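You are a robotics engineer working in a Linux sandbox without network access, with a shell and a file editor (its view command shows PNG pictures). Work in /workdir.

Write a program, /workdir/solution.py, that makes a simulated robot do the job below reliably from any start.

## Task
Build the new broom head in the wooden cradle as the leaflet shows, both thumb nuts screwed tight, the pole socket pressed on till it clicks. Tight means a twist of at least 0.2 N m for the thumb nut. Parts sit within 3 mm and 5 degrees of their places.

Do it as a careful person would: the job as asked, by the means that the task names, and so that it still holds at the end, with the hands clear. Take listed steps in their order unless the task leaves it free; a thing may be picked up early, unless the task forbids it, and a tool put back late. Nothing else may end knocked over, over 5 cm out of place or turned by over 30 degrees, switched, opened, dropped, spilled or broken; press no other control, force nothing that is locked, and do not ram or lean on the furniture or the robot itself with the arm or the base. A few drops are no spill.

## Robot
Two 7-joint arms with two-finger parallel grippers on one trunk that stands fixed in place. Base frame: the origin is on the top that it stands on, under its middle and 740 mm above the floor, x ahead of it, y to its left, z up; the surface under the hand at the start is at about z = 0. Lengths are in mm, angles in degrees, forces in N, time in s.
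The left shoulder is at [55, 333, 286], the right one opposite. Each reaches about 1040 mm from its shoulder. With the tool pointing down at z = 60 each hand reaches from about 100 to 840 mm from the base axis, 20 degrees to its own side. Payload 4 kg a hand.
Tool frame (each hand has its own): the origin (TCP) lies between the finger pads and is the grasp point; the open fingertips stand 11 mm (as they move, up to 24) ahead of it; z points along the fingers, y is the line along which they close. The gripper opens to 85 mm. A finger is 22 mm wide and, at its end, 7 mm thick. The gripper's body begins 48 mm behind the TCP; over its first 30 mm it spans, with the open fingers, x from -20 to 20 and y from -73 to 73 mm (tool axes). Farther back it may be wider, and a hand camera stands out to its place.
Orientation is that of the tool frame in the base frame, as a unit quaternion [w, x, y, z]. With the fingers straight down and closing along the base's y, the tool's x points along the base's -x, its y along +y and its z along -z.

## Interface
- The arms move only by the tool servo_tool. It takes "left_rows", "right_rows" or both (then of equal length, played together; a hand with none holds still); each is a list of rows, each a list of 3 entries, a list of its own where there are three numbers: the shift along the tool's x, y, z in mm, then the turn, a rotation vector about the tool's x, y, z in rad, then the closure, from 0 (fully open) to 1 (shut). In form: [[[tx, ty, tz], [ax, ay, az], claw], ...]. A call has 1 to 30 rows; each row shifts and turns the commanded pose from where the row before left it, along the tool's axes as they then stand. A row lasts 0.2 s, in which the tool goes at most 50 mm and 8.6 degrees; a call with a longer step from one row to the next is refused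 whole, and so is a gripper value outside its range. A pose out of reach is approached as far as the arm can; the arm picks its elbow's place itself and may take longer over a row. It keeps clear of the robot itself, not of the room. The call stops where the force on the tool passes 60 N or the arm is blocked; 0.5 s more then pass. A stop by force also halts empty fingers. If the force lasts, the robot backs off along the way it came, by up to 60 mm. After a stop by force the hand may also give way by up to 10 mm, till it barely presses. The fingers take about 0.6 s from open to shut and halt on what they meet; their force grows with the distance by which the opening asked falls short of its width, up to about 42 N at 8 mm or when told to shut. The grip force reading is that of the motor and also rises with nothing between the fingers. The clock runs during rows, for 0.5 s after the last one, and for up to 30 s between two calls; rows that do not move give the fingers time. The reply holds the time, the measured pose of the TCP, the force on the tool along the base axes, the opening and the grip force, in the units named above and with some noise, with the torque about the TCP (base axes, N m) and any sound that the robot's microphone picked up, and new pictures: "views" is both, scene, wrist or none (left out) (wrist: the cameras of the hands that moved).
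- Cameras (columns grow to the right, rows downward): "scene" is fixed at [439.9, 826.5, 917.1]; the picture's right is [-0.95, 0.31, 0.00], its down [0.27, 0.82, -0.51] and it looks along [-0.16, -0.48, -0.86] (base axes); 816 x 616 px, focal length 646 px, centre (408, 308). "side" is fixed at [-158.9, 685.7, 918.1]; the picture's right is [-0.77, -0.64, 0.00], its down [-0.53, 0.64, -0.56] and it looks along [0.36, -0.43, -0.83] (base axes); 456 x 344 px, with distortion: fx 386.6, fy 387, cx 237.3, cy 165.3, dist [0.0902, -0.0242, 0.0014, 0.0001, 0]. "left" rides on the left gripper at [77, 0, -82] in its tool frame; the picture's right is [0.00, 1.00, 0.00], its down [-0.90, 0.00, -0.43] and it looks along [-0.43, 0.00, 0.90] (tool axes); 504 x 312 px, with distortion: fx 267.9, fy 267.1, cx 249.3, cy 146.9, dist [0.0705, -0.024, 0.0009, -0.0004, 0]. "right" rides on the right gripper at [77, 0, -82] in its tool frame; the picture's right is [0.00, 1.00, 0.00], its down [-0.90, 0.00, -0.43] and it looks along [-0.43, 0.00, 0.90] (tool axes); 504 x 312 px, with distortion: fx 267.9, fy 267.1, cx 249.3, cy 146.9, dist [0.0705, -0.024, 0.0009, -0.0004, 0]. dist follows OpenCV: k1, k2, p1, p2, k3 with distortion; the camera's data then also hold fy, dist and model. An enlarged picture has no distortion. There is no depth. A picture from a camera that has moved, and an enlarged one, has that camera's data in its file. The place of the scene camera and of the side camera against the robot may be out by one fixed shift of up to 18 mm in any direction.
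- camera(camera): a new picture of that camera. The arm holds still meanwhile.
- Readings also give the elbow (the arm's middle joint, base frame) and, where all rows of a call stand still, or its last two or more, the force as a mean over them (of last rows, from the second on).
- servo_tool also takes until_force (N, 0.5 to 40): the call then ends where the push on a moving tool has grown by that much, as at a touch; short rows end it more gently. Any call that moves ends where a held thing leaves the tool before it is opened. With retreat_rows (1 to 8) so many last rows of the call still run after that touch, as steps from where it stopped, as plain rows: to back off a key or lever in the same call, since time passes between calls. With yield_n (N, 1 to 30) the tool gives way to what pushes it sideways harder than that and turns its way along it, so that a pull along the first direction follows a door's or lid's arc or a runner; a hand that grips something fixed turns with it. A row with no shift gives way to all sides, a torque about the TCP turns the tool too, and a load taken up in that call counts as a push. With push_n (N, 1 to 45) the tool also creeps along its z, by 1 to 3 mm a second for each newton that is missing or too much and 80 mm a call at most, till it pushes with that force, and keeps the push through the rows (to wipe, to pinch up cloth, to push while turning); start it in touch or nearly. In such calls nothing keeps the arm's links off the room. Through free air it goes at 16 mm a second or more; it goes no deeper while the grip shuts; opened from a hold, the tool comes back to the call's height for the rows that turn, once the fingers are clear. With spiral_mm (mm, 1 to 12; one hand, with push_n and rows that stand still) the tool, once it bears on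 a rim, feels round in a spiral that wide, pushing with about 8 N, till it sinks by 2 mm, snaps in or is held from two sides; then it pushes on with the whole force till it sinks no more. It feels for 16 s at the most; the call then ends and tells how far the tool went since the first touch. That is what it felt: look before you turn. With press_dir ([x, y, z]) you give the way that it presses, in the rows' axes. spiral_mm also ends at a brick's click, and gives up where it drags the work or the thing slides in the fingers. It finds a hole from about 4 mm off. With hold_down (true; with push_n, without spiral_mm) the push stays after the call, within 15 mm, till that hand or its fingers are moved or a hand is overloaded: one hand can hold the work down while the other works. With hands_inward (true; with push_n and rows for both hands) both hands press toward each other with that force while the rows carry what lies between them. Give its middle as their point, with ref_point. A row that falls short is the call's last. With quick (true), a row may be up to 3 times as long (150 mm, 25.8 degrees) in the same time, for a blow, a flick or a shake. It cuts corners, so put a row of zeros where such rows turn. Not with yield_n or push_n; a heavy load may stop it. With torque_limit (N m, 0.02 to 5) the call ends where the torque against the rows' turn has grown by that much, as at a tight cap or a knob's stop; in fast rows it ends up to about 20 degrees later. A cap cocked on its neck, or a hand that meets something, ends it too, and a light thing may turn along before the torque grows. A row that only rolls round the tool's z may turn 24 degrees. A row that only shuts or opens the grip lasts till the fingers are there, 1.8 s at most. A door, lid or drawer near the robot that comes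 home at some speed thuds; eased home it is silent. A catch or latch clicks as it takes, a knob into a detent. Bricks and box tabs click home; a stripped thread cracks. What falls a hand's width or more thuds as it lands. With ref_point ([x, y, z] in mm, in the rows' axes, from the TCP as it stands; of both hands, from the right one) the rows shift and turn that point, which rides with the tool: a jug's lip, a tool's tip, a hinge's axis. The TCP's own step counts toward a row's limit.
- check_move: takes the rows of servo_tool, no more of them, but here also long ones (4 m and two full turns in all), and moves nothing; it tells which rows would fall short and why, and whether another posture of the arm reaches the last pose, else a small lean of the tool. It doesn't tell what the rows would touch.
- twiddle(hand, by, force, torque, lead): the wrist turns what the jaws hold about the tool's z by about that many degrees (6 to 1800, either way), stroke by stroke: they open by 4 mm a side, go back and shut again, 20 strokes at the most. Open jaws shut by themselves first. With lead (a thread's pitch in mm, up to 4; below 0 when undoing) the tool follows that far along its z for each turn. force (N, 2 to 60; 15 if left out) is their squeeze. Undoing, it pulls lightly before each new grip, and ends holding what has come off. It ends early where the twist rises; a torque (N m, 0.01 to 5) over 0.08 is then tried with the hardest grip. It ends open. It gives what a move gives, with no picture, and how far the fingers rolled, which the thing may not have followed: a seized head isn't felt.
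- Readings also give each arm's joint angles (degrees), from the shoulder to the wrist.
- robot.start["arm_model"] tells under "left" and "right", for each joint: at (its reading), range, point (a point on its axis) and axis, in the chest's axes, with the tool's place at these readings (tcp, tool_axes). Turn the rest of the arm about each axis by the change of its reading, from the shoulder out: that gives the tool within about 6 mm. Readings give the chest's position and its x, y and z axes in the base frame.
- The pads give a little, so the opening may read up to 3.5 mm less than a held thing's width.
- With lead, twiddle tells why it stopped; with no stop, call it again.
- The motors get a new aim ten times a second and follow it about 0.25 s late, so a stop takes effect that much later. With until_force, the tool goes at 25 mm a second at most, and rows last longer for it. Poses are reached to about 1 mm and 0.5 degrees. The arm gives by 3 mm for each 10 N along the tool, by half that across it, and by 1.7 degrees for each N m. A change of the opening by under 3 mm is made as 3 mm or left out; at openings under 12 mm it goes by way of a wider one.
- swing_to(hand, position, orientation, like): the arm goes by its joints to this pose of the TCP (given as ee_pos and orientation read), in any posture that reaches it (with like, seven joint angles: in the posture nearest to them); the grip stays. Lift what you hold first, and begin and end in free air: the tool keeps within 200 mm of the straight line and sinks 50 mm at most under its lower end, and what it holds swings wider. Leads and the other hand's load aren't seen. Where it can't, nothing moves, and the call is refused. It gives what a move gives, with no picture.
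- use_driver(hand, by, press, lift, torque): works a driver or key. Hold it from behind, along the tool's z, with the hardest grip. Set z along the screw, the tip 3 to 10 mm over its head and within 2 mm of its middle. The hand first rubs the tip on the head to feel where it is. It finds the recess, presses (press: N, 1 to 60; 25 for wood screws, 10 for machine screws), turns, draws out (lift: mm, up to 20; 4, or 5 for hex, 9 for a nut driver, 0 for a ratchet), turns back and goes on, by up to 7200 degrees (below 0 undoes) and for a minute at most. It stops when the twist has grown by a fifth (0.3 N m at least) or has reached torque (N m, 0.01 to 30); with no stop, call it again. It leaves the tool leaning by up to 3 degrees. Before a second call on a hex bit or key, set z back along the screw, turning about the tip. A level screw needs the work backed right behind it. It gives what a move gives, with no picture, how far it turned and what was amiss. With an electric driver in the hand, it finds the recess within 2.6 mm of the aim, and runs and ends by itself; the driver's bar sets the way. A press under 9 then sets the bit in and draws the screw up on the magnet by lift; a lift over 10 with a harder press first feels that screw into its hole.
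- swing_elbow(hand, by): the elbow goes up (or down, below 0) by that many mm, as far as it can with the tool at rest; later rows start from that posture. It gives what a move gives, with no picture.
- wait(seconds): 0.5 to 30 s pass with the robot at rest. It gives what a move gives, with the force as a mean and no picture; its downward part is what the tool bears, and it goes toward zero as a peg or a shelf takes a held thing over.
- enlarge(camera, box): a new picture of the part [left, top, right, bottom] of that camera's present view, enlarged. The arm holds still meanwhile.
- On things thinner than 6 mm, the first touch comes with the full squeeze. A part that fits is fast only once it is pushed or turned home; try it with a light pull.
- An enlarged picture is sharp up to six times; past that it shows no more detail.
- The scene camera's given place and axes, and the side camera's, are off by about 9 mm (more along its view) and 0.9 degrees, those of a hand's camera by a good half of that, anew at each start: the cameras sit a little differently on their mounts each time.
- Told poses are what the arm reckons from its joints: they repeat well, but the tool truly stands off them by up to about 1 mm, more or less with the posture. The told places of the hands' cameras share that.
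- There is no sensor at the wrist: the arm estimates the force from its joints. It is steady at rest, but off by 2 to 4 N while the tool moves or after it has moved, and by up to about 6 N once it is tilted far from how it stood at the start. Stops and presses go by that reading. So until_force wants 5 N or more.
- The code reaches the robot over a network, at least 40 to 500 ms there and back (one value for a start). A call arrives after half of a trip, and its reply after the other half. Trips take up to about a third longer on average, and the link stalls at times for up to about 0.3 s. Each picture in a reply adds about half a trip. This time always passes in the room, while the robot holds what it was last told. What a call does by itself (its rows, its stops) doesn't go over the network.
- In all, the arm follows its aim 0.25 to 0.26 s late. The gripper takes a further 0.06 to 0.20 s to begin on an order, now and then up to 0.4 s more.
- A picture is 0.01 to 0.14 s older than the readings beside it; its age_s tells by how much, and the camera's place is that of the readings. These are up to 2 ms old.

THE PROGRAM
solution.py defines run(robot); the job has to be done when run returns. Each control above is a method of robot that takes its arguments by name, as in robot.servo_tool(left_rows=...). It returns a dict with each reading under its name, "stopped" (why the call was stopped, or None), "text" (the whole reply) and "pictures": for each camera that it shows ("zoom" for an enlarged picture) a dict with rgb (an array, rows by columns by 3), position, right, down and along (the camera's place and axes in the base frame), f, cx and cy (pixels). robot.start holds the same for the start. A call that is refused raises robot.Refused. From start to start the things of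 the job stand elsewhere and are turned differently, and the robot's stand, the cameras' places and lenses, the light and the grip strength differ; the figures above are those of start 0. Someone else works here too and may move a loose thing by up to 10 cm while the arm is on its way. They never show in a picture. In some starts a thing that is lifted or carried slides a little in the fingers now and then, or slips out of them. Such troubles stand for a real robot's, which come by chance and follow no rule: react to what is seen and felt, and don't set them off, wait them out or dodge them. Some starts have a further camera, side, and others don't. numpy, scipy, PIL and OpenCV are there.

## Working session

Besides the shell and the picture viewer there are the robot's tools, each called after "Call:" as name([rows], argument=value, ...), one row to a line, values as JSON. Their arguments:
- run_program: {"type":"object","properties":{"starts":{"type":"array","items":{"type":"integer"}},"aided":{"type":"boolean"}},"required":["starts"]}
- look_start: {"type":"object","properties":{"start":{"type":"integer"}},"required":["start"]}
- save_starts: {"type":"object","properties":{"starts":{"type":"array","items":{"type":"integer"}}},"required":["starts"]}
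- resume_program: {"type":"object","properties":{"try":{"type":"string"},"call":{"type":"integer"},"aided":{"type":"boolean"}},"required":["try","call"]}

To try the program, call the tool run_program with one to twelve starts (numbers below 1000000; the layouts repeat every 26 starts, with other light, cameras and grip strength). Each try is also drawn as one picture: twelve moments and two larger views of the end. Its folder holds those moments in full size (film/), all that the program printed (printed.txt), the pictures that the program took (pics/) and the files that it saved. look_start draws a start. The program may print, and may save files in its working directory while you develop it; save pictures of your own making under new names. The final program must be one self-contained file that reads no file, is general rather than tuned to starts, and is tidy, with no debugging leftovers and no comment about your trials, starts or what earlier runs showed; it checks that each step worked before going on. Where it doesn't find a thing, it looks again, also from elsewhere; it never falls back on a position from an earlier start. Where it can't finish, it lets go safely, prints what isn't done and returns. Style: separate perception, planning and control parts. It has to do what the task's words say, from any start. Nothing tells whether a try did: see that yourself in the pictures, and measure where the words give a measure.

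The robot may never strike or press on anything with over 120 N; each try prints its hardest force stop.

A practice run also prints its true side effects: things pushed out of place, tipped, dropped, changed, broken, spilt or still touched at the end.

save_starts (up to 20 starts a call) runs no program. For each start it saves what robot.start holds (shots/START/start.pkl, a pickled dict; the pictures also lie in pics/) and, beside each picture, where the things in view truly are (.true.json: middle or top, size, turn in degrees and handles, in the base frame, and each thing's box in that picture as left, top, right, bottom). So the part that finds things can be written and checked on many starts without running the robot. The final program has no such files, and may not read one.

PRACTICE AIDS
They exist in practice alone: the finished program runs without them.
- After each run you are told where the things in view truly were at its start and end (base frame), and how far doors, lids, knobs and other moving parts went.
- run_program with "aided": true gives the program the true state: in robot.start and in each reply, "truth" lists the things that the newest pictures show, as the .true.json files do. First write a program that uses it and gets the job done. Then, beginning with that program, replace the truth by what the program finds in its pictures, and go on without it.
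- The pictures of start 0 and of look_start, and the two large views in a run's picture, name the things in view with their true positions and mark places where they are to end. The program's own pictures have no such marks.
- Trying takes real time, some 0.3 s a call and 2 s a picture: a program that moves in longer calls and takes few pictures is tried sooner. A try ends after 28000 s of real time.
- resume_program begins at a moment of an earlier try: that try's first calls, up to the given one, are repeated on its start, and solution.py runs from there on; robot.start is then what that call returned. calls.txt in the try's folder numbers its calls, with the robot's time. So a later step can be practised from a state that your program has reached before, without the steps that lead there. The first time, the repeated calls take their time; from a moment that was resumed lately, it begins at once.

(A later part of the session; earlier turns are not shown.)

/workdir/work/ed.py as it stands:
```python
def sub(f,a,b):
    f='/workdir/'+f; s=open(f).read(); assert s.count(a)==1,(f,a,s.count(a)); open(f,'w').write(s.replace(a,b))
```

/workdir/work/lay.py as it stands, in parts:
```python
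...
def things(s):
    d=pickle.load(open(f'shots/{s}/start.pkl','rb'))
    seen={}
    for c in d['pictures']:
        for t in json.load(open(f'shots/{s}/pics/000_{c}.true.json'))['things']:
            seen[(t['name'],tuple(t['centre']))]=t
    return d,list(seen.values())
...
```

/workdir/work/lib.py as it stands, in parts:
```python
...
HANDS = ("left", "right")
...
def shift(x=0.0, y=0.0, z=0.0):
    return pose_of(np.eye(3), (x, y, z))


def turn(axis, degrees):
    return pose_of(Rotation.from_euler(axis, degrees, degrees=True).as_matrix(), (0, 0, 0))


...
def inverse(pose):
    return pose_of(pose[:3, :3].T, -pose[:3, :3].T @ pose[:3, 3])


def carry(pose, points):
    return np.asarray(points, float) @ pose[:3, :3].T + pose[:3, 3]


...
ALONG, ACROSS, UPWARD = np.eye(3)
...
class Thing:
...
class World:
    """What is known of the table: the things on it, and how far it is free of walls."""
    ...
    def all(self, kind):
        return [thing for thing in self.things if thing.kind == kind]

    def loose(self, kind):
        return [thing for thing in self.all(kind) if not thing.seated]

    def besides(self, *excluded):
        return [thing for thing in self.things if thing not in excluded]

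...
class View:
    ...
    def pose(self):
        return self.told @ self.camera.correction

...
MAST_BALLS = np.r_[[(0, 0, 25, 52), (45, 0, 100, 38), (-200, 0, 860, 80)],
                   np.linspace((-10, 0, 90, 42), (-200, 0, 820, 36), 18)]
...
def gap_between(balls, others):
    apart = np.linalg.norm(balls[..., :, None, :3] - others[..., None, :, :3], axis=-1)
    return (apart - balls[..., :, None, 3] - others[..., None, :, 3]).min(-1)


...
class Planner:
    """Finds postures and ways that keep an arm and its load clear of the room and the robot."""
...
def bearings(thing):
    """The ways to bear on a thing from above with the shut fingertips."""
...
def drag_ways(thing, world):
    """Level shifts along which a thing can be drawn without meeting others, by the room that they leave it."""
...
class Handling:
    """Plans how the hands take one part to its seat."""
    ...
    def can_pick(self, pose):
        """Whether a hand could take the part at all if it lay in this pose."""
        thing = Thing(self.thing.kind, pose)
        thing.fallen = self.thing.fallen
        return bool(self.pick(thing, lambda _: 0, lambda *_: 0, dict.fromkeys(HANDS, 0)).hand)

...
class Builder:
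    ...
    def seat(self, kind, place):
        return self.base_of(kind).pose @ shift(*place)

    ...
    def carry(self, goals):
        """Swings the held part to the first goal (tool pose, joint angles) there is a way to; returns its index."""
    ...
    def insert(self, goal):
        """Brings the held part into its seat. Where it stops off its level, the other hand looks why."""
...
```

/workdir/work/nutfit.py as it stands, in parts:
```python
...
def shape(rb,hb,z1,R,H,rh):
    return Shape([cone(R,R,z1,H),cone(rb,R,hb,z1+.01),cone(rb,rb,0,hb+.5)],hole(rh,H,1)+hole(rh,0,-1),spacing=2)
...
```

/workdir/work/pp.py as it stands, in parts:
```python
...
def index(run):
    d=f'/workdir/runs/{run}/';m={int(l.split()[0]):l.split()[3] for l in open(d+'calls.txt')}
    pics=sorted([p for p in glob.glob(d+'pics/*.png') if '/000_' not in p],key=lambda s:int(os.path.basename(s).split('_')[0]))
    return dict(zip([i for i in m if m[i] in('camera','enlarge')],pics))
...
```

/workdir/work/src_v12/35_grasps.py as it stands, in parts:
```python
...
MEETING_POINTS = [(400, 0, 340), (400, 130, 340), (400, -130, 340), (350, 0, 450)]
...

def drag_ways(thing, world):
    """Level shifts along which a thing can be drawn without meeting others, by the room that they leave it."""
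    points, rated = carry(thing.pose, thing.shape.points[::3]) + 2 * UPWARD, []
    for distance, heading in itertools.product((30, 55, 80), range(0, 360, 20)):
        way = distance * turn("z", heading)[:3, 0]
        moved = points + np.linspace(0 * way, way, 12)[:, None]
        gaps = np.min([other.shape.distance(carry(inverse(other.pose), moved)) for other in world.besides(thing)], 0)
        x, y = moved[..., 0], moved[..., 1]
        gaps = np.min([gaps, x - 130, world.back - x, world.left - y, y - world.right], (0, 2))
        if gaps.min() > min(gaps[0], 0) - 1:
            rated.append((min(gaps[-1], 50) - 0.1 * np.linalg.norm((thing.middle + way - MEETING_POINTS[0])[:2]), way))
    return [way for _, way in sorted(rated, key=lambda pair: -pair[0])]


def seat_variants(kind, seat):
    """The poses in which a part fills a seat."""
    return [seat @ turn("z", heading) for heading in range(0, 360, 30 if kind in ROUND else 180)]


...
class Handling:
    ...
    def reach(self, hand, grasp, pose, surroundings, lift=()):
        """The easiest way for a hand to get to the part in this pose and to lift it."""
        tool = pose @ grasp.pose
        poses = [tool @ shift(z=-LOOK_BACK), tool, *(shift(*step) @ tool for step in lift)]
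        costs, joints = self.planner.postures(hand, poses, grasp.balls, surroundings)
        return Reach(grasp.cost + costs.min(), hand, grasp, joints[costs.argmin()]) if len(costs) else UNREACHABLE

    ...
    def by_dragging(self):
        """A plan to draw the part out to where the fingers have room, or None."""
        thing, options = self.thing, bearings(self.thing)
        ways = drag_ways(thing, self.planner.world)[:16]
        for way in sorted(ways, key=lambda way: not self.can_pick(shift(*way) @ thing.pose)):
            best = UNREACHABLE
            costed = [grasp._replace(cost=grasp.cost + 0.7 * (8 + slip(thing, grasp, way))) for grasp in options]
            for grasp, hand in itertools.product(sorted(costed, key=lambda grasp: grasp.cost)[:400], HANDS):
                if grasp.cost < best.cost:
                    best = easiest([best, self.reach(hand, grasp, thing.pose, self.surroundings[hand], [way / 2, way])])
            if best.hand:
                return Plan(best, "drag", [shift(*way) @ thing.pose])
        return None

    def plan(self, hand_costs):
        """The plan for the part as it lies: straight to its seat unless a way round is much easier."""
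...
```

Call:
run_program(starts=[31006,31007,31008,31009,31010,31011], aided=true)

```text
start 31006: the program ran to its end; ended at 1134 s after 433 calls; force stops 0; side effects: none; picture: runs/064_start31006/film.png
truly, at the start (base frame, mm): slotted frame middle [395.0, -84.0, 25.0], turned -88.0 degrees; bristle block middle [154.0, 181.0, 50.0], turned -92.0 degrees; bristle block middle [210.0, 179.0, 50.0], turned -92.0 degrees; bristle block middle [150.0, 81.0, 50.0], turned -92.0 degrees; bristle block middle [206.0, 79.0, 50.0], turned -92.0 degrees; squeegee strip middle [350.0, 177.0, 50.0], turned -72.0 degrees; head cover middle [230.0, -453.0, 23.0], turned 17.0 degrees; thumb nut middle [212.0, -218.0, 8.0], turned -6.0 degrees; thumb nut middle [424.0, -326.0, 8.0], turned 159.0 degrees; pole socket middle [384.0, -243.0, 15.0], turned 176.0 degrees; leaflet middle [613.0, -17.0, 133.0], turned -90.0 degrees; refill carton middle [660.0, -530.0, 60.0], turned -96.0 degrees; strip holder middle [349.0, 176.0, 15.0], turned -72.0 degrees
truly, at the end (base frame, mm): slotted frame middle [301.0, -90.0, 99.0], turned -90.0 degrees; bristle block middle [285.0, -44.0, 64.0], turned -90.0 degrees; bristle block middle [318.0, -43.0, 64.0], turned -90.0 degrees; bristle block middle [285.0, -136.0, 64.0], turned -90.0 degrees; bristle block middle [318.0, -136.0, 64.0], turned -90.0 degrees; squeegee strip middle [301.0, -90.0, 64.0], turned -90.0 degrees; head cover middle [301.0, -90.0, 109.0], turned 90.0 degrees; thumb nut middle [301.0, 12.0, 120.0], turned -7.0 degrees; thumb nut middle [301.0, -192.0, 120.0], turned 165.0 degrees; pole socket middle [301.0, -90.0, 145.0], turned 38.0 degrees
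The broom head is built.

start 31007: the program ran to its end; ended at 1064 s after 452 calls; force stops 0; side effects: none; picture: runs/064_start31007/film.png
truly, at the start (base frame, mm): slotted frame middle [421.0, -97.0, 25.0], turned -101.0 degrees; bristle block middle [164.0, 259.0, 50.0], turned -75.0 degrees; bristle block middle [218.0, 274.0, 50.0], turned -75.0 degrees; bristle block middle [190.0, 163.0, 50.0], turned -75.0 degrees; bristle block middle [244.0, 178.0, 50.0], turned -75.0 degrees; squeegee strip middle [348.0, 223.0, 50.0], turned -101.0 degrees; head cover middle [192.0, -349.0, 23.0], turned -75.0 degrees; thumb nut middle [183.0, -164.0, 8.0], turned 165.0 degrees; thumb nut middle [475.0, -322.0, 8.0], turned -167.0 degrees; pole socket middle [381.0, -403.0, 15.0], turned -50.0 degrees; refill carton middle [660.0, -530.0, 60.0], turned -96.0 degrees; strip holder middle [347.0, 223.0, 15.0], turned -101.0 degrees; leaflet middle [602.0, -76.0, 133.0], turned -88.0 degrees; bristle holder middle [204.0, 218.0, 18.0], turned -75.0 degrees
truly, at the end (base frame, mm): slotted frame middle [300.0, -90.0, 99.0], turned -90.0 degrees; bristle block middle [283.0, -44.0, 64.0], turned -89.0 degrees; bristle block middle [316.0, -43.0, 64.0], turned -90.0 degrees; bristle block middle [284.0, -136.0, 64.0], turned -89.0 degrees; bristle block middle [317.0, -136.0, 64.0], turned -89.0 degrees; squeegee strip middle [299.0, -89.0, 64.0], turned 90.0 degrees; head cover middle [300.0, -90.0, 109.0], turned -89.0 degrees; thumb nut middle [301.0, -192.0, 120.0], turned 147.0 degrees; thumb nut middle [299.0, 12.0, 120.0], turned -103.0 degrees; pole socket middle [300.0, -90.0, 145.0], turned 39.0 degrees
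While fitting the socket: the socket is not where it was.
The broom head is built.

start 31008: the program crashed; ended at 1349 s after 539 calls; force stops 0; side effects: none; picture: runs/064_start31008/film.png
truly, at the start (base frame, mm): slotted frame middle [313.0, 194.0, 25.0], turned -92.0 degrees; bristle block middle [55.0, 571.0, 50.0], turned -55.0 degrees; bristle block middle [101.0, 604.0, 50.0], turned -55.0 degrees; bristle block middle [113.0, 490.0, 50.0], turned -55.0 degrees; bristle block middle [159.0, 522.0, 50.0], turned -55.0 degrees; squeegee strip middle [310.0, 463.0, 50.0], turned -101.0 degrees; head cover middle [145.0, -17.0, 23.0], turned 119.0 degrees; thumb nut middle [281.0, -173.0, 8.0], turned -24.0 degrees; thumb nut middle [68.0, 241.0, 8.0], turned 2.0 degrees; pole socket middle [113.0, -186.0, 15.0], turned -114.0 degrees; leaflet middle [518.0, 196.0, 133.0], turned -88.0 degrees; bristle holder middle [107.0, 547.0, 18.0], turned -55.0 degrees; refill carton middle [560.0, -230.0, 60.0], turned -96.0 degrees
truly, at the end (base frame, mm): slotted frame middle [200.0, 211.0, 99.0], turned -89.0 degrees; bristle block middle [183.0, 165.0, 64.0], turned 90.0 degrees; bristle block middle [216.0, 166.0, 64.0], turned 91.0 degrees; bristle block middle [182.0, 257.0, 64.0], turned 91.0 degrees; bristle block middle [215.0, 258.0, 64.0], turned 91.0 degrees; squeegee strip middle [199.0, 212.0, 64.0], turned 91.0 degrees; head cover middle [200.0, 210.0, 109.0], turned 91.0 degrees; thumb nut middle [201.0, 109.0, 120.0], turned -19.0 degrees; thumb nut middle [95.0, 280.0, 8.0], turned -70.0 degrees; pole socket middle [113.0, -186.0, 15.0], turned -114.0 degrees; strip holder middle [309.0, 463.0, 15.0],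 turned -101.0 degrees; bristle holder middle [107.0, 547.0, 18.0], turned -55.0 degrees; leaflet middle [518.0, 196.0, 133.0], turned -88.0 degrees
While fitting the nut: the part slipped out of the fingers.
While fitting the nut: no nut was found that a hand can take.
While fitting the nut: no nut was found that a hand can take.
While fitting the nut: no nut was found that a hand can take.
While fitting the nut: no nut was found that a hand can take.
While fitting the nut: no nut was found that a hand can take.
While fitting the nut: no nut was found that a hand can take.
While fitting the nut: no nut was found that a hand can take.
While fitting the nut: no nut was found that a hand can take.
too many troubles

start 31009: the program ran to its end; ended at 1134 s after 465 calls; force stops 0; side effects: none; picture: runs/064_start31009/film.png
truly, at the start (base frame, mm): slotted frame middle [417.0, 179.0, 25.0], turned -94.0 degrees; bristle block middle [173.0, 562.0, 50.0], turned -82.0 degrees; bristle block middle [228.0, 570.0, 50.0], turned -82.0 degrees; bristle block middle [187.0, 463.0, 50.0], turned -82.0 degrees; bristle block middle [243.0, 471.0, 50.0], turned -82.0 degrees; squeegee strip middle [391.0, 552.0, 50.0], turned -80.0 degrees; head cover middle [103.0, -136.0, 23.0], turned 13.0 degrees; thumb nut middle [268.0, -53.0, 8.0], turned 18.0 degrees; thumb nut middle [399.0, 17.0, 8.0], turned 152.0 degrees; pole socket middle [115.0, 75.0, 15.0], turned -47.0 degrees; bristle holder middle [208.0, 516.0, 18.0], turned -82.0 degrees; strip holder middle [390.0, 552.0, 15.0], turned -80.0 degrees; leaflet middle [595.0, 286.0, 133.0], turned -88.0 degrees
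truly, at the end (base frame, mm): slotted frame middle [300.0, 210.0, 99.0], turned -90.0 degrees; bristle block middle [284.0, 164.0, 64.0], turned 90.0 degrees; bristle block middle [317.0, 164.0, 64.0], turned 90.0 degrees; bristle block middle [284.0, 257.0, 64.0], turned 90.0 degrees; bristle block middle [317.0, 257.0, 64.0], turned -90.0 degrees; squeegee strip middle [300.0, 211.0, 64.0], turned -90.0 degrees; head cover middle [301.0, 210.0, 109.0], turned 90.0 degrees; thumb nut middle [300.0, 108.0, 120.0], turned 21.0 degrees; thumb nut middle [300.0, 312.0, 120.0], turned -173.0 degrees; pole socket middle [301.0, 210.0, 145.0], turned -119.0 degrees
While fitting the strip: the part slipped out of the fingers.
The broom head is built.

start 31010: the program ran to its end; ended at 1128 s after 443 calls; force stops 0; side effects: none; picture: runs/064_start31010/film.png
truly, at the start (base frame, mm): slotted frame middle [428.0, -29.0, 25.0], turned -102.0 degrees; bristle block middle [286.0, 284.0, 50.0], turned -100.0 degrees; bristle block middle [341.0, 275.0, 50.0], turned -100.0 degrees; bristle block middle [269.0, 186.0, 50.0], turned -100.0 degrees; bristle block middle [324.0, 176.0, 50.0], turned -100.0 degrees; squeegee strip middle [493.0, 231.0, 50.0], turned -63.0 degrees; head cover middle [358.0, -417.0, 23.0], turned 13.0 degrees; thumb nut middle [166.0, -8.0, 8.0], turned -16.0 degrees; thumb nut middle [158.0, -390.0, 8.0], turned 32.0 degrees; pole socket middle [420.0, -296.0, 15.0], turned 151.0 degrees; bristle holder middle [305.0, 230.0, 18.0], turned -100.0 degrees; strip holder middle [492.0, 231.0, 15.0], turned -63.0 degrees; leaflet middle [624.0, -154.0, 133.0], turned -89.0 degrees
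truly, at the end (base frame, mm): slotted frame middle [300.0, -91.0, 99.0], turned -90.0 degrees; bristle block middle [283.0, -45.0, 64.0], turned -90.0 degrees; bristle block middle [316.0, -45.0, 64.0], turned -90.0 degrees; bristle block middle [283.0, -137.0, 64.0], turned -90.0 degrees; bristle block middle [316.0, -137.0, 64.0], turned -90.0 degrees; squeegee strip middle [299.0, -91.0, 64.0], turned -90.0 degrees; head cover middle [299.0, -90.0, 109.0], turned 90.0 degrees; thumb nut middle [300.0, -193.0, 120.0], turned -74.0 degrees; thumb nut middle [299.0, 11.0, 120.0], turned -25.0 degrees; pole socket middle [299.0, -90.0, 145.0], turned 37.0 degrees
The broom head is built.

start 31011: the program ran to its end; ended at 1217 s after 435 calls; force stops 0; side effects: none; picture: runs/064_start31011/film.png
truly, at the start (base frame, mm): slotted frame middle [375.0, -56.0, 25.0], turned -103.0 degrees; bristle block middle [237.0, 333.0, 50.0], turned -119.0 degrees; bristle block middle [286.0, 306.0, 50.0], turned -119.0 degrees; bristle block middle [189.0, 245.0, 50.0], turned -119.0 degrees; bristle block middle [238.0, 218.0, 50.0], turned -119.0 degrees; squeegee strip middle [387.0, 245.0, 50.0], turned -88.0 degrees; head cover middle [251.0, -339.0, 23.0], turned 174.0 degrees; thumb nut middle [65.0, -66.0, 8.0], turned 132.0 degrees; thumb nut middle [393.0, -246.0, 8.0], turned 83.0 degrees; pole socket middle [297.0, -221.0, 14.0], turned -146.0 degrees; strip holder middle [386.0, 245.0, 15.0], turned -88.0 degrees; leaflet middle [566.0, -37.0, 133.0], turned -93.0 degrees; bristle holder middle [237.0, 276.0, 18.0], turned -119.0 degrees; refill carton middle [610.0, -480.0, 60.0], turned -96.0 degrees
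truly, at the end (base frame, mm): slotted frame middle [251.0, -39.0, 99.0], turned -90.0 degrees; bristle block middle [235.0, 7.0, 64.0], turned -90.0 degrees; bristle block middle [235.0, -85.0, 64.0], turned 90.0 degrees; bristle block middle [268.0, 7.0, 64.0], turned -90.0 degrees; bristle block middle [268.0, -85.0, 64.0], turned -90.0 degrees; squeegee strip middle [251.0, -38.0, 64.0], turned -90.0 degrees; head cover middle [251.0, -39.0, 109.0], turned 90.0 degrees; thumb nut middle [251.0, 63.0, 120.0], turned 106.0 degrees; thumb nut middle [251.0, -141.0, 120.0], turned 54.0 degrees; pole socket middle [251.0, -39.0, 145.0], turned 15.0 degrees
The broom head is built.
```

```bash
cd /workdir && grep -n "TROUBLE the part slipped" -B8 -A46 runs/064_start31008/notes.txt | cut -d- -f2- | cut -c1-220; echo; grep "TROUBLE" -B4 -A8 runs/064_start31007/notes.txt | cut -c1-190; cat src/30_planning.py | sed -n 1,140p
```

```text
[280]    633s/542 twidd l [201.7, 108.3, 142.7] w 40.4 j7 175.6 F[0.1, 0.0, 0.1] M[0.15, 0.08, 0.0]   fingers rolled: 900.0 strokes: 6
[281]    671s/593 twidd l [201.5, 108.4, 143.0] w 39.3 j7 101.5 F[0.9, -0.8, 0.5] M[0.3, 0.13, -0.16]  the twist at the wrist rose to the torque asked for fingers rolled: 296.0 strokes: 4
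[290] examine nut l True sup 0.75 mid [200.7 109.3 119.8] moved [ 1.4  0.4 -6.6  0.4 -0.1 -0. ] TRUE-EST [ 0.3 -0.3  0.2]
[290] fasten ----- None h 0.2
[290] plan 
[296] inspect nut r True sup 0.81 mid [ 69.5 241.7   8. ] moved [ 1.2  0.1  0.   0.  -0.  -0. ] TRUE-EST [-1.5 -0.7 -0. ]
[299] inspect nut r True sup 0.72 mid [ 68.9 241.4   8. ] moved [-0.6 -0.3  0.   0.  -0.   0. ] TRUE-EST [-0.9 -0.4 -0. ]
[305]    708s/613 servo r [64.5, 237.2, 64.6] w 0.0 j7 115.9 F[0.9, 1.2, -0.2] M[-0.1, -0.1, -0.21]  stopped in row 1 (right hand): the held thing left the tool; the commanded pose is now the measured one
89:[305] pick TROUBLE the part slipped out of the fingers
90:[305] bring TROUBLE the part slipped out of the fingers
[308] let_go 1
[315] examine cover r True sup 0.64 mid [200.9 210.3 109.1] moved [ 0.2 -0.3  0.6  0.  -0.1  0.2] TRUE-EST [-0.9 -0.3 -0.1]
[335] make_sure [103.5 278.4  15.3] -> 0.86 [ 95.2 279.7   8.4] TRUE-EST [-0.2  0.3 -0.4] tilt 180/180
[335] find_fallen nut True
[335] recover 
[335] plan seat None inf wNone 25s
[335] bring TROUBLE no nut was found that a hand can take
[335] let_go 1
[346] examine cover r True sup 0.66 mid [200.8 210.3 109.2] moved [ 0.2 -0.2  0.6  0.1 -0.1  0.4] TRUE-EST [-0.8 -0.3 -0.2]
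[365] make_sure [ 97.4 279.8   9.4] -> 0.82 [ 95.3 279.8   8. ] TRUE-EST [-0.3  0.2 -0. ] tilt 180/180
[365] find_fallen nut True
[365] recover 
[365] plan seat None inf wNone 25s
[365] bring TROUBLE no nut was found that a hand can take
[365] let_go 1
[375] examine cover r True sup 0.66 mid [200.8 210.4 109.1] moved [ 0.4 -0.1  0.5  0.1 -0.1  0.3] TRUE-EST [-0.8 -0.4 -0.1]
[394] make_sure [ 97.2 280.    8.6] -> 0.79 [ 95.2 279.7   8.4] TRUE-EST [-0.2  0.3 -0.4] tilt 180/180
[394] find_fallen nut True
[394] recover 
[394] plan seat None inf wNone 26s
[394] bring TROUBLE no nut was found that a hand can take
[394] let_go 1
[404] examine cover r True sup 0.65 mid [200.7 210.5 109.2] moved [ 0.4 -0.1  0.7  0.1 -0.2  0.4] TRUE-EST [-0.7 -0.5 -0.2]
[423] make_sure [ 97.5 279.9   9.1] -> 0.79 [ 95.2 279.7   8.5] TRUE-EST [-0.2  0.3 -0.5] tilt 180/180
[423] find_fallen nut True
[423] recover 
[423] plan seat None inf wNone 29s
[423] bring TROUBLE no nut was found that a hand can take
[423] let_go 1
[433] examine cover r True sup 0.67 mid [200.8 210.5 109.2] moved [ 0.4 -0.2  0.6  0.1 -0.1  0.3] TRUE-EST [-0.8 -0.5 -0.2]
[452] make_sure [ 97.5 280.1   8.4] -> 0.81 [ 95.3 279.9   8. ] TRUE-EST [-0.3  0.1 -0. ] tilt 180/180
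[452] find_fallen nut True
[452] recover 
[452] plan seat None inf wNone 27s
[452] bring TROUBLE no nut was found that a hand can take
[452] let_go 1
[462] examine cover r True sup 0.66 mid [200.8 210.5 109.3] moved [ 0.4 -0.2  0.7 -0.  -0.1  0.4] TRUE-EST [-0.8 -0.5 -0.3]
[481] make_sure [ 97.3 279.7   9.2] -> 0.82 [ 95.5 279.8   8.4] TRUE-EST [-0.5  0.2 -0.4] tilt 180/180
[481] find_fallen nut True
[481] recover 
[481] plan seat None inf wNone 27s
[481] bring TROUBLE no nut was found that a hand can take
[481] let_go 1
[491] examine cover r True sup 0.64 mid [201.1 210.4 109.1] moved [ 0.4 -0.6  0.5 -0.  -0.2  0.4] TRUE-EST [-1.1 -0.4 -0.1]
[510] make_sure [ 97.3 279.6   9.4] -> 0.81 [ 95.3 279.9   8.2] TRUE-EST [-0.3  0.1 -0.2] tilt 180/180
[510] find_fallen nut True

[342] plan 
[345] inspect socket r True sup 0.57 mid [ 381.2 -403.8   15.2] moved [-0.2  0.   0.3  0.  -0.1  0. ] TRUE-EST [-0.2  0.8 -0.2]
[348] inspect socket r False sup 0.03 mid [ 381.2 -403.8   15.2] moved [0. 0. 0. 0. 0. 0.] TRUE-EST [ 53.8 -36.2  -0.2]
[351] inspect socket r False sup 0.04 mid [ 381.2 -403.8   15.2] moved [0. 0. 0. 0. 0. 0.] TRUE-EST [ 53.8 -36.2  -0.2]
[351] bring TROUBLE the socket is not where it was
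[351] let_go 1
[356] examine cover r True sup 0.67 mid [301.1 -91.1 109.3] moved [-0.6 -0.9  0.7 -0.   0.2  0.1] TRUE-EST [-0.1  0.1 -0.3]
[362] take_stock missing [] cr0.36 le0.24 ca0.26 st0.00 bl0.00 fr0.83 st0.86 bl0.75 bl0.74 bl0.71 bl0.85 co0.67 nu0.75 nu0.78 so0.41
[362] recover 
[369] tell_ends socket r True sup 0.79 mid [ 435.  -439.8   15. ] moved [-4.5  0.3  0.6  0.   4.6 -0.2] TRUE-EST [ 0.  -0.2 -0. ]
[369] plan 
[372] inspect socket r True sup 0.60 mid [ 435.5 -440.2   15. ] moved [-0.2  0.   0.6  0.   0.2 -0. ] TRUE-EST [-0.5  0.2 -0. ]
[375] inspect socket r True sup 0.64 mid [ 435.8 -440.6   15. ] moved [-0.2  0.   0.4  0.   0.2 -0. ] TRUE-EST [-0.8  0.6 -0. ]
# ======================================================================================
# Planning
# ======================================================================================

WRIST_BALLS = np.array([(0, 0, -65, 23), (0, 25, -70, 24), (0, -25, -70, 24), (0, 0, -112, 41),
                        (0, 0, -155, 43), (0, 0, -200, 43), (0, 0, -250, 45), (0, 0, -305, 52),
                        (48, 0, -108, 20), (73, 0, -100, 23), (92, 0, -100, 23), (-40, 0, -103, 22),
                        (60, 24, -162, 31), (60, -24, -162, 31)], float)
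MAST_BALLS = np.r_[[(0, 0, 25, 52), (45, 0, 100, 38), (-200, 0, 860, 80)],
                   np.linspace((-10, 0, 90, 42), (-200, 0, 820, 36), 18)]
JOINT_MARGINS = np.array([6, 6, 6, 2.5, 10, 5, 22])
SHOULDER_LEAN = 56  # leaning farther back, the arm may take a posture of its own in a swing
PARKED = np.array([0, -25, 0, 75, 0, 60, 0], float)


def hand_balls(width):
    """Balls (x, y, z, radius) round a hand with this opening, in the tool frame."""
    half, tip = width / 2, fingertip(width)
    balls = [(x, side * (half + 4), tip - back, radius)
             for x in (-6.5, 6.5) for side in SIDES for back, radius in ((4.5, 4.5), (14, 6))]
    for side in SIDES:
        balls += [(0, side * (half + 5), tip - 25, 11), (0, side * (half + 9), tip - 38, 14),
                  (0, side * (half + 14), tip - 54, 17), (0, side * (49 + width * 0.07), -70, 19)]
    return np.r_[balls, WRIST_BALLS]


def carry_balls(poses, balls):
    """The balls as they lie for each of the poses."""
    centres = np.einsum("nij,kj->nki", poses[:, :3, :3], balls[:, :3]) + poses[:, None, :3, 3]
    return np.concatenate([centres, np.broadcast_to(balls[:, 3:], centres.shape[:2] + (1,))], -1)


def gap_between(balls, others):
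    apart = np.linalg.norm(balls[..., :, None, :3] - others[..., None, :, :3], axis=-1)
    return (apart - balls[..., :, None, 3] - others[..., None, :, 3]).min(-1)


def angle_about(axis, start, end):
    start, end = (v - (v @ axis)[..., None] * axis for v in (start, end))
    return np.arctan2(np.cross(start, end) @ axis, (start * end).sum(-1))


class Chain:
    """The kinematics of one arm."""

    def __init__(self, start, hand):
        model = start["arm_model"][hand]
        chest = pose_of(np.array(start["chest axes"]).T, start["chest position"])
        self.home = np.array(model["at"])
        self.limits = np.array(model["range"])
        self.limits[1, 0] = -SHOULDER_LEAN
        self.points = carry(chest, model["point"])
        self.axes = unit(np.array(model["axis"]) @ chest[:3, :3].T)
        self.tool = chest @ pose_of(Rotation.from_matrix(np.array(model["tool_axes"]).T).as_matrix(), model["tcp"])
        self.shoulder = np.r_[self.points[0, :2], self.points[1, 2]]
        self.column = np.array([(*self.shoulder[:2], z, 48) for z in (25, 70, 115, 160, 205, 245)]
                               + [(*self.points[1], 56)])
        self.upper = np.c_[np.linspace(self.points[1], self.points[3], 9)[1:], [50] * 7 + [57]]
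        self.lower = np.c_[np.linspace(self.points[3], self.points[5], 7)[1:-1], [50, 48, 46, 44, 44]]

    def _spin(self, joint, angles):
        return Rotation.from_rotvec(angles[:, None] * self.axes[joint]).as_matrix()

    def _links(self, joints):
        angles = np.radians(np.atleast_2d(joints) - self.home)
        links = [np.tile(np.eye(4), (len(angles), 1, 1))]
        for joint, point in enumerate(self.points):
            step = links[0].copy()
            step[:, :3, :3] = self._spin(joint, angles[:, joint])
            step[:, :3, 3] = point - step[:, :3, :3] @ point
            links.append(links[-1] @ step)
        return links[1:]

    def place(self, joints):
        """Tool poses, upper arm balls and forearm balls for rows of joint angles."""
        links = self._links(joints)
        return links[6] @ self.tool, carry_balls(links[2], self.upper), carry_balls(links[3], self.lower)

    def _two_turns(self, joint, start, end, sign):
        """The turns of a joint and the next one that take one vector to the other."""
        outer, inner = self.axes[joint], self.axes[joint + 1]
        along_outer, along_inner = end @ outer, start @ inner
        across = sign * np.sqrt((start * start).sum(-1) - along_outer ** 2 - along_inner ** 2)
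        between = (along_outer[:, None] * outer + along_inner[:, None] * inner
                   + across[:, None] * np.cross(outer, inner))
        return angle_about(outer, between, end), angle_about(inner, start, between)

    def solve(self, pose):
        """Joint angles for a tool pose, one row for each posture; NaN where a posture cannot reach it."""
        third, bend, lean, flip = np.array(list(itertools.product(range(-120, 121, 10), *[(-1, 1)] * 3))).T
        whole = pose @ inverse(self.tool)
        elbow, hinge = self.points[3], self.axes[3]
        reach = np.tile(carry(whole, self.points[5]) - self.shoulder, (len(third), 1))
        angles = np.zeros((len(third), 7))
        angles[:, 2] = np.radians(third - self.home[2])
        twist = self._spin(2, angles[:, 2])
        forearm = self.points[5] - elbow
        back = (self.shoulder - self.points[2]) @ twist + self.points[2] - elbow
        along = forearm @ hinge, back @ hinge
        radii = np.sqrt(forearm @ forearm - along[0] ** 2), np.sqrt((back * back).sum(1) - along[1] ** 2)
        span = (reach * reach).sum(1) - (along[0] - along[1]) ** 2
        with np.errstate(invalid="ignore"):
            opening = np.arccos((radii[0] ** 2 + radii[1] ** 2 - span) / (2 * radii[0] * radii[1]))
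            angles[:, 3] = angle_about(hinge, forearm, back) + bend * opening
            wrist = self._spin(3, np.nan_to_num(angles[:, 3])) @ forearm + elbow - self.points[2]
            wrist = np.einsum("nij,nj->ni", twist, wrist) + self.points[2] - self.shoulder
            angles[:, 0], angles[:, 1] = self._two_turns(0, wrist, reach, lean)
            rest = whole[:3, :3]
            for joint in range(4):
                rest = self._spin(joint, -np.nan_to_num(angles[:, joint])) @ rest
            roll = np.tile(self.axes[6], (len(third), 1))
            angles[:, 4], angles[:, 5] = self._two_turns(4, roll, rest @ self.axes[6], flip)
            for joint in (4, 5):
                rest = self._spin(joint, -np.nan_to_num(angles[:, joint])) @ rest
            angles[:, 6] = angle_about(self.axes[6], self.axes[5], rest @ self.axes[5])
            joints = (np.degrees(angles) + self.home + 180) % 360 - 180
            inside = (joints > self.limits[:, 0] + JOINT_MARGINS) & (joints < self.limits[:, 1] - JOINT_MARGINS)
        joints[~inside.all(1)] = np.nan
        return joints


class Planner:
    """Finds postures and ways that keep an arm and its load clear of the room and the robot."""

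    WANTED_GAP = 25.0

    def __init__(self, start, world):
        self.world = world
        self.chains = {hand: Chain(start, hand) for hand in HANDS}
        self.random = np.random.default_rng(0)

    def body(self, hand, joints, width=85):
        """All the balls of an arm in one posture."""
        tool, upper, lower = self.chains[hand].place(joints)
        return np.r_[self.chains[hand].column, upper[0], lower[0], carry_balls(tool, hand_balls(width))[0]]

    def surroundings(self, hand, without=(), other_joints=PARKED, other_width=85):
        """What an arm has to keep clear of: balls of the robot, and things."""
        return np.r_[MAST_BALLS, self.body(other_hand(hand), other_joints, other_width)], self.world.besides(*without)
```

View /workdir/runs/064_start31008/film.png

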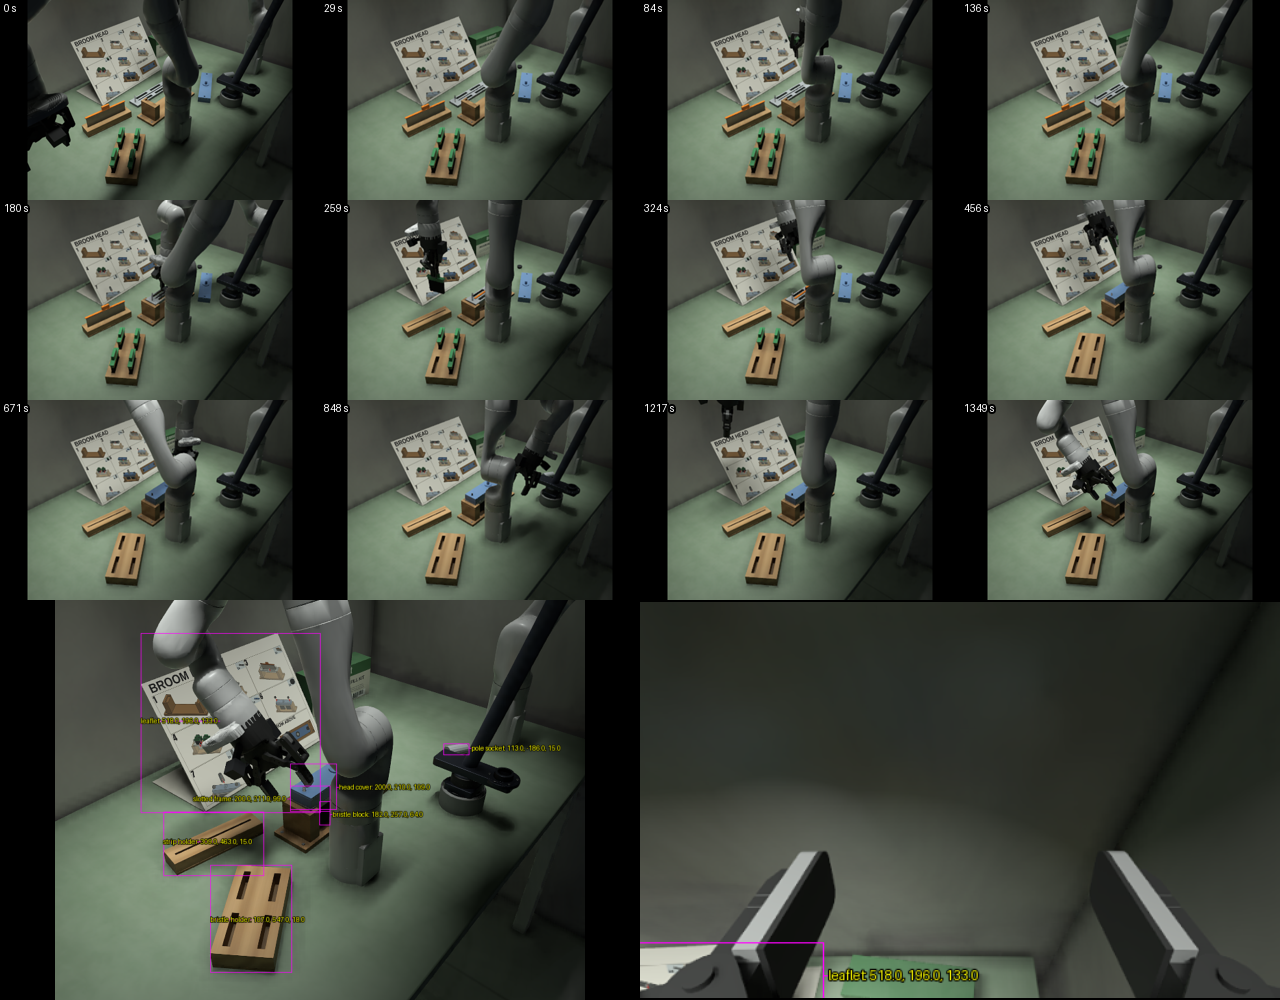

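```bash
cd /workdir && sed -n 140,255p src/30_planning.py; cat work/st.py; cat > work/g1.py <<'E'
import sys,pickle,time
sys.path.insert(0,'/workdir/work')
from lib import *
np.set_printoptions(precision=1,suppress=True,linewidth=200)
def load(run,i):
    L,S=pickle.load(open(f'/workdir/runs/{run}/log.pkl','rb')); st=S[i]
    w=World(L[0][2]); w.left,w.right,w.back,w.floor=st['room']
    for (k,p,s),e in zip(st['things'],st['extra']):
        t=Thing(k,p); t.seated=s; vars(t).update(e); w.things.append(t)
    return L,S,w,Planner(L[0][2],w)
if __name__=='__main__':
    L,S,w,pl=load('064_start31008',336)
    for i in range(300,306): o=L[i][2]; print(i,o['right_ee_pos'],o['right_orientation'],o['right_gripper_width'],o['right_grip_force'],o['right_ft_force'])
    nut=w.loose('nut')[0]; seat=w.all('frame')[0].pose@shift(-102,0,43.5); print(nut.middle,seat[:3,3])
    H=Handling(pl,nut,seat); print('can pick',H.can_pick(nut.pose)); print(np.array(drag_ways(nut,w)[:16]).T)
    print(len(bearings(nut)))
E
python3 work/g1.py
```

```text
    def _room_gap(self, balls, surroundings):
        robot, things = surroundings
        centres, radii = balls[..., :3], balls[..., 3]
        back, left, right = self.world.walls()
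        gap = np.minimum.reduce([back - centres[..., 0], left - centres[..., 1], centres[..., 1] - right]) - radii
        gap = np.minimum(gap, gap_between(balls, robot) - 8)
        for thing in things:
            local = carry(inverse(thing.pose), centres)
            near = (np.maximum(thing.shape.low - local, local - thing.shape.high).max(-1) - radii
                    < 2 * self.WANTED_GAP)
            gap[near] = np.minimum(gap[near], thing.shape.distance(local[near]) - radii[near])
        return gap

    def _hand_gaps(self, hand, tools, balls, surroundings):
        """The gap round each ball of the hand, and its height over the table, for each tool pose."""
        placed = carry_balls(tools, balls)
        gaps = np.minimum(self._room_gap(placed, surroundings), gap_between(placed, self.chains[hand].column))
        return gaps, placed[..., 2] - placed[..., 3] - self.world.floor

    def _arm_gap(self, hand, joints, balls, surroundings):
        tools, upper, lower = self.chains[hand].place(joints)
        links = np.concatenate([upper[:, 1:], lower], 1)
        gap = np.minimum(self._room_gap(links, surroundings), links[..., 2] - links[..., 3] - self.world.floor)
        return np.minimum(gap.min(1), gap_between(carry_balls(tools, balls), upper).min(1)), tools

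    def gap(self, hand, joints, balls, surroundings):
        """The least gap round the arm for each row of joint angles."""
        gap, tools = self._arm_gap(hand, joints, balls, surroundings)
        return np.minimum(gap, np.minimum(*self._hand_gaps(hand, tools, balls, surroundings)).min(1))

    def hand_gap(self, hand, poses, balls, surroundings):
        """The least gap round the hand behind its fingers, over all the tool poses."""
        return np.minimum(*self._hand_gaps(hand, np.array(poses), balls[balls[:, 2] < -45], surroundings)).min()

    def postures(self, hand, poses, balls, surroundings, least_gap=2.0):
        """Costs and joint angles, at the first pose, of the postures that can go through all the poses."""
        nothing = np.zeros(0), np.zeros((0, 7))
        gaps, heights = self._hand_gaps(hand, np.array(poses), balls, surroundings)
        fingers = balls[:, 2] > -45
        hand_gap = np.minimum(gaps, heights)[:, ~fingers].min()
        if min(hand_gap, gaps[:, fingers].min() + 2) < least_gap:
            return nothing
        joints = np.array([self.chains[hand].solve(pose) for pose in poses])
        joints = joints[:, np.isfinite(joints).all((0, 2))]
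        joints = joints[:, np.ptp(joints, axis=0).max(1) < 60] if joints.size else joints
        if not joints.size:
            return nothing
        gap = self._arm_gap(hand, joints.reshape(-1, 7), balls, surroundings)[0].reshape(len(poses), -1).min(0)
        size = np.abs(joints).max(0)
        cost = (size[:, 2] / 60) ** 2 + (size[:, 4] / 100) ** 2 + (np.maximum(size[:, 6] - 110, 0) / 30) ** 2
        cost += (np.maximum(25 - np.abs(joints[..., 5]).min(0), 0) / 10) ** 2
        cost += (np.maximum(size[:, 3] - 136, 0) / 5) ** 2 + (np.maximum(35 - joints[..., 3].min(0), 0) / 15) ** 2
        cost += sum(6 * np.maximum(1 - each / self.WANTED_GAP, 0) ** 2 for each in (gap, hand_gap))
        return cost[gap > least_gap], joints[0, gap > least_gap]

    def way(self, hand, start, goal, balls, surroundings):
        """Joint waypoints from start to goal whose straight joint paths are free, or None."""
        def gaps(joints):
            return np.concatenate([self.gap(hand, joints[first:first + 40], balls, surroundings)
                                   for first in range(0, len(joints), 40)])

        end_gaps = gaps(np.array([start, goal]))

        def free(first, last):
            joints = np.linspace(first, last, int(np.abs(last - first).max() / 2.5) + 2)
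            needed = np.full(len(joints), self.WANTED_GAP * 0.8)
            for end, end_gap in zip((start, goal), end_gaps):
                needed = np.minimum(needed, end_gap - 1.5 + 0.3 * np.abs(joints - end).max(1))
            return (gaps(joints) >= needed).all()

        if free(start, goal):
            return self._split(hand, start, goal)
        limits = self.chains[hand].limits + (8, -8)
        limits[1, 0] = min(start[1], goal[1], PARKED[1])
        spread = self.random.uniform(5, 45, (600, 1)) * self.random.normal(size=(600, 7))
        blend = np.clip(self.random.uniform(-0.3, 1.3, (600, 1)), 0, 1)
        nodes = np.clip(start + (goal - start) * blend + spread, *limits.T)
        nodes = np.r_[[start, goal], nodes[gaps(nodes) > self.WANTED_GAP][:150]]
        length = np.linalg.norm((nodes[:, None] - nodes) * [1, 1.3, 1, 1, 0.6, 0.6, 0.4], axis=-1) + 25
        length[0, 1] = length[1, 0] = 0
        checked = set()
        for _ in range(300):
            before = dijkstra(length, indices=0, return_predecessors=True)[1]
            if before[1] < 0:
                break
            route = [1]
            while route[0] != 0:
                route.insert(0, before[route[0]])
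            for a, b in zip(route, route[1:]):
                if (a, b) not in checked and not free(nodes[a], nodes[b]):
                    length[a, b] = length[b, a] = 0
                    break
                checked.add((a, b))
            else:
                return [joints for a, b in zip(route, route[1:]) for joints in self._split(hand, nodes[a], nodes[b])]
        return None

    def _split(self, hand, first, last):
        """Halves a joint path until the tool keeps near the straight line in each piece, as a swing demands."""
        path = self.chains[hand].place(np.linspace(first, last, 11))[0][:, :3, 3]
        bulge = np.linalg.norm(path - np.linspace(path[0], path[-1], 11), axis=1).max()
        if bulge < 130 and path[:, 2].min() > min(path[0, 2], path[-1, 2]) - 30:
            return [last]
        middle = (first + last) / 2
        return self._split(hand, first, middle) + self._split(hand, middle, last)


def nearest_hand(thing):
    return HANDS[int(thing.middle[1] < 0)]


def other_hand(hand):
    return HANDS[1 - HANDS.index(hand)]


from pv import *
def state(run,i):
    L,S=pickle.load(open(f'/workdir/runs/{run}/log.pkl','rb'));st=L[0][2];R=dict(st)
    for n,k,o in L[:i+1]: R.update(o)
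    s=S[i+1] if i+1 in S else S[i];w=World(st);w.left,w.right,w.back,w.floor=s['room']
    for k,p,se in s['things']: w.things.append(Thing(k,p));w.things[-1].seated=se
    return L,R,w,Planner(st,w)
300 [61.3, 226.7, 72.2] [0.113, -0.496, 0.859, 0.064] 43.2 0.1 [-0.3, 1.1, 0.9]
301 [63.7, 229.9, 57.8] [0.113, -0.496, 0.859, 0.064] 43.2 0.2 [1.1, 0.5, 0.2]
302 [65.6, 237.6, 28.5] [0.113, -0.496, 0.859, 0.063] 43.2 0.0 [1.1, 0.2, -0.2]
303 [63.9, 237.4, 28.8] [0.112, -0.495, 0.859, 0.067] 26.8 41.7 [1.0, 1.0, -1.0]
304 [64.7, 237.3, 63.6] [0.112, -0.494, 0.859, 0.068] 24.1 1.5 [0.7, 1.2, 0.6]
305 [64.5, 237.2, 64.6] [0.112, -0.495, 0.859, 0.067] 0.0 29.3 [0.9, 1.2, -0.2]
[ 95.2 279.7   8.4] [200.  108.  117.4]
can pick False
[[ 61.3  75.2  80.   51.7  55.   42.1  40.   51.7  42.1  61.3  75.2  40.   27.5  30.   28.2  28.2]
 [-51.4 -27.4   0.  -18.8   0.  -35.4 -69.3  18.8  35.4  51.4  27.4  69.3 -47.6   0.  -10.3  10.3]
 [  0.    0.    0.    0.    0.    0.    0.    0.    0.    0.    0.    0.    0.    0.    0.    0. ]]
240
```

```bash
cd /workdir && nproc && free -g | head -2 && python3 - <<'E'
import sys; sys.path.insert(0,'work')
from ed import sub
s=open('src/35_grasps.py').read()
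old=s[s.index('def drag_ways('):s.index('def seat_variants(')]
sub('src/35_grasps.py',old,'''def drag_ways(thing, planner):
    """Level shifts along which a thing can be drawn without meeting anything, by the room that they leave it."""
    world, points, rated = planner.world, carry(thing.pose, thing.shape.points[::3]) + 2 * UPWARD, []
    stands = np.concatenate([MAST_BALLS, *(chain.column for chain in planner.chains.values())])
    for distance, heading in itertools.product((30, 55, 80, 120), range(0, 360, 20)):
        way = distance * turn("z", heading)[:3, 0]
        moved = points + np.linspace(0 * way, way, 12)[:, None]
        x, y = moved[..., 0], moved[..., 1]
        gaps = [other.shape.distance(carry(inverse(other.pose), moved)) for other in world.besides(thing)]
        gaps += [gap_between(np.dstack([moved, 0 * x]), stands), x, world.back - x, world.left - y, y - world.right]
        gaps = np.min(gaps, 2)
        if (gaps.min(1) > np.minimum(gaps[:, 0], 0) - 1).all():
            remoteness = np.linalg.norm((thing.middle + way - MEETING_POINTS[0])[:2])
            rated.append((np.minimum(gaps[:, -1], 60).sum() - 0.1 * remoteness - 0.08 * distance, way))
    return [way for _, way in sorted(rated, key=lambda pair: -pair[0])]


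''')
sub('src/35_grasps.py','drag_ways(thing, self.planner.world)','drag_ways(thing, self.planner)')
E
work/build.sh work/exp0.py; cat >> work/g1.py <<'E'
    t=time.time(); p=H.plan(dict.fromkeys(HANDS,0)); print(p.route,p.reach.hand,p.reach.cost,p.goals[0][:3,3],time.time()-t)
E
python3 work/g1.py | tail -7; ls work/df*.py work/fp.py work/fq.py; head -30 work/fq.py
```

```text
2
               total        used        free      shared  buff/cache   available
Mem:               3           0           3           0           0           3
301 [63.7, 229.9, 57.8] [0.113, -0.496, 0.859, 0.064] 43.2 0.2 [1.1, 0.5, 0.2]
302 [65.6, 237.6, 28.5] [0.113, -0.496, 0.859, 0.063] 43.2 0.0 [1.1, 0.2, -0.2]
303 [63.9, 237.4, 28.8] [0.112, -0.495, 0.859, 0.067] 26.8 41.7 [1.0, 1.0, -1.0]
304 [64.7, 237.3, 63.6] [0.112, -0.494, 0.859, 0.068] 24.1 1.5 [0.7, 1.2, 0.6]
305 [64.5, 237.2, 64.6] [0.112, -0.495, 0.859, 0.067] 0.0 29.3 [0.9, 1.2, -0.2]
[ 95.2 279.7   8.4] [200.  108.  117.4]
can pick False
work/df2.py
work/df3.py
work/fp.py
work/fq.py
"""planner on round parts that rolled against something"""
from lw import *
rng=np.random.default_rng(int(sys.argv[1]))
for s in range(int(sys.argv[2]),20,int(sys.argv[3])):
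    st,w=full_world(s);pl=Planner(st,w);out=[]
    for kind in SEATS:
        for n,seat in enumerate(seats(w,kind)):
            t=(w.loose(kind)or[None])[0]
            if t is None: continue
            if kind in ROUND:
                home=t.middle; roll=90 if kind=='nut' else 92.5
                def clear(pose):
                    pts=carry(pose,t.shape.points)
                    return min([(o.shape.distance(carry(inverse(o.pose),pts)).min(),o.kind) for o in w.besides(t)]+[(gap_between(np.c_[pts,pts[:,0]*0],np.r_[MAST_BALLS,pl.chains['left'].column,pl.chains['right'].column]).min(),'robot'),
                               (min(w.back+20-pts[:,0].max(),w.left+70-pts[:,1].max(),pts[:,1].min()-w.right+80),'wall'),(pts[:,0].min(),'edge')])
                for _ in range(100):
                    p=home+(seat[:3,3]-home)*rng.uniform()+rng.normal(size=3)*40; hd=rng.uniform(0,360); pose=rest_pose(kind,p[0],p[1],hd,roll)
                    if clear(pose)[0]<2: continue
                    d=turn('z',hd)[:3,0]; gone=0; far=rng.exponential(150)
                    while clear(pose)[0]>1 and gone<far: st_=max(clear(pose)[0]-0.5,0.5); pose=shift(*d*st_)@pose; gone+=st_
                    if clear(pose)[0]<=1 and clear(pose)[1]!='edge': break
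                t.pose=pose; what=clear(pose)[1]
                t.fallen=True;t0=time.time();o=f'{kind[:2]}@{what}'
                for step in range(4):
                    H=Handling(pl,t,seat);p=H.plan(dict(left=0,right=0));b=p.reach
                    if not b.hand:
                        G=grasps(t,GRIPS[kind]+RESCUE_GRIPS[kind],neighbours(t,w,5));n=sum(any(H.reach(h,g,t.pose,H.surroundings[h]).hand for h in HANDS) for g in G)
                        o+=f' NONE g{len(G)} ok{n} {t.middle.round()} hd{hd:.0f}';break
                    o+=f' {b.hand[0]}{b.cost:.0f}w{b.grasp.width:.0f}'
                    if p.route=='seat': breakTraceback (most recent call last):
  File "/workdir/work/g1.py", line 15, in <module>
    H=Handling(pl,nut,seat); print('can pick',H.can_pick(nut.pose)); print(np.array(drag_ways(nut,w)[:16]).T)
                                                                                    ~~~~~~~~~^^^^^^^
  File "/workdir/work/lib.py", line 1518, in drag_ways
    world, points, rated = planner.world, carry(thing.pose, thing.shape.points[::3]) + 2 * UPWARD, []
                           ^^^^^^^^^^^^^
AttributeError: 'World' object has no attribute 'world'
```

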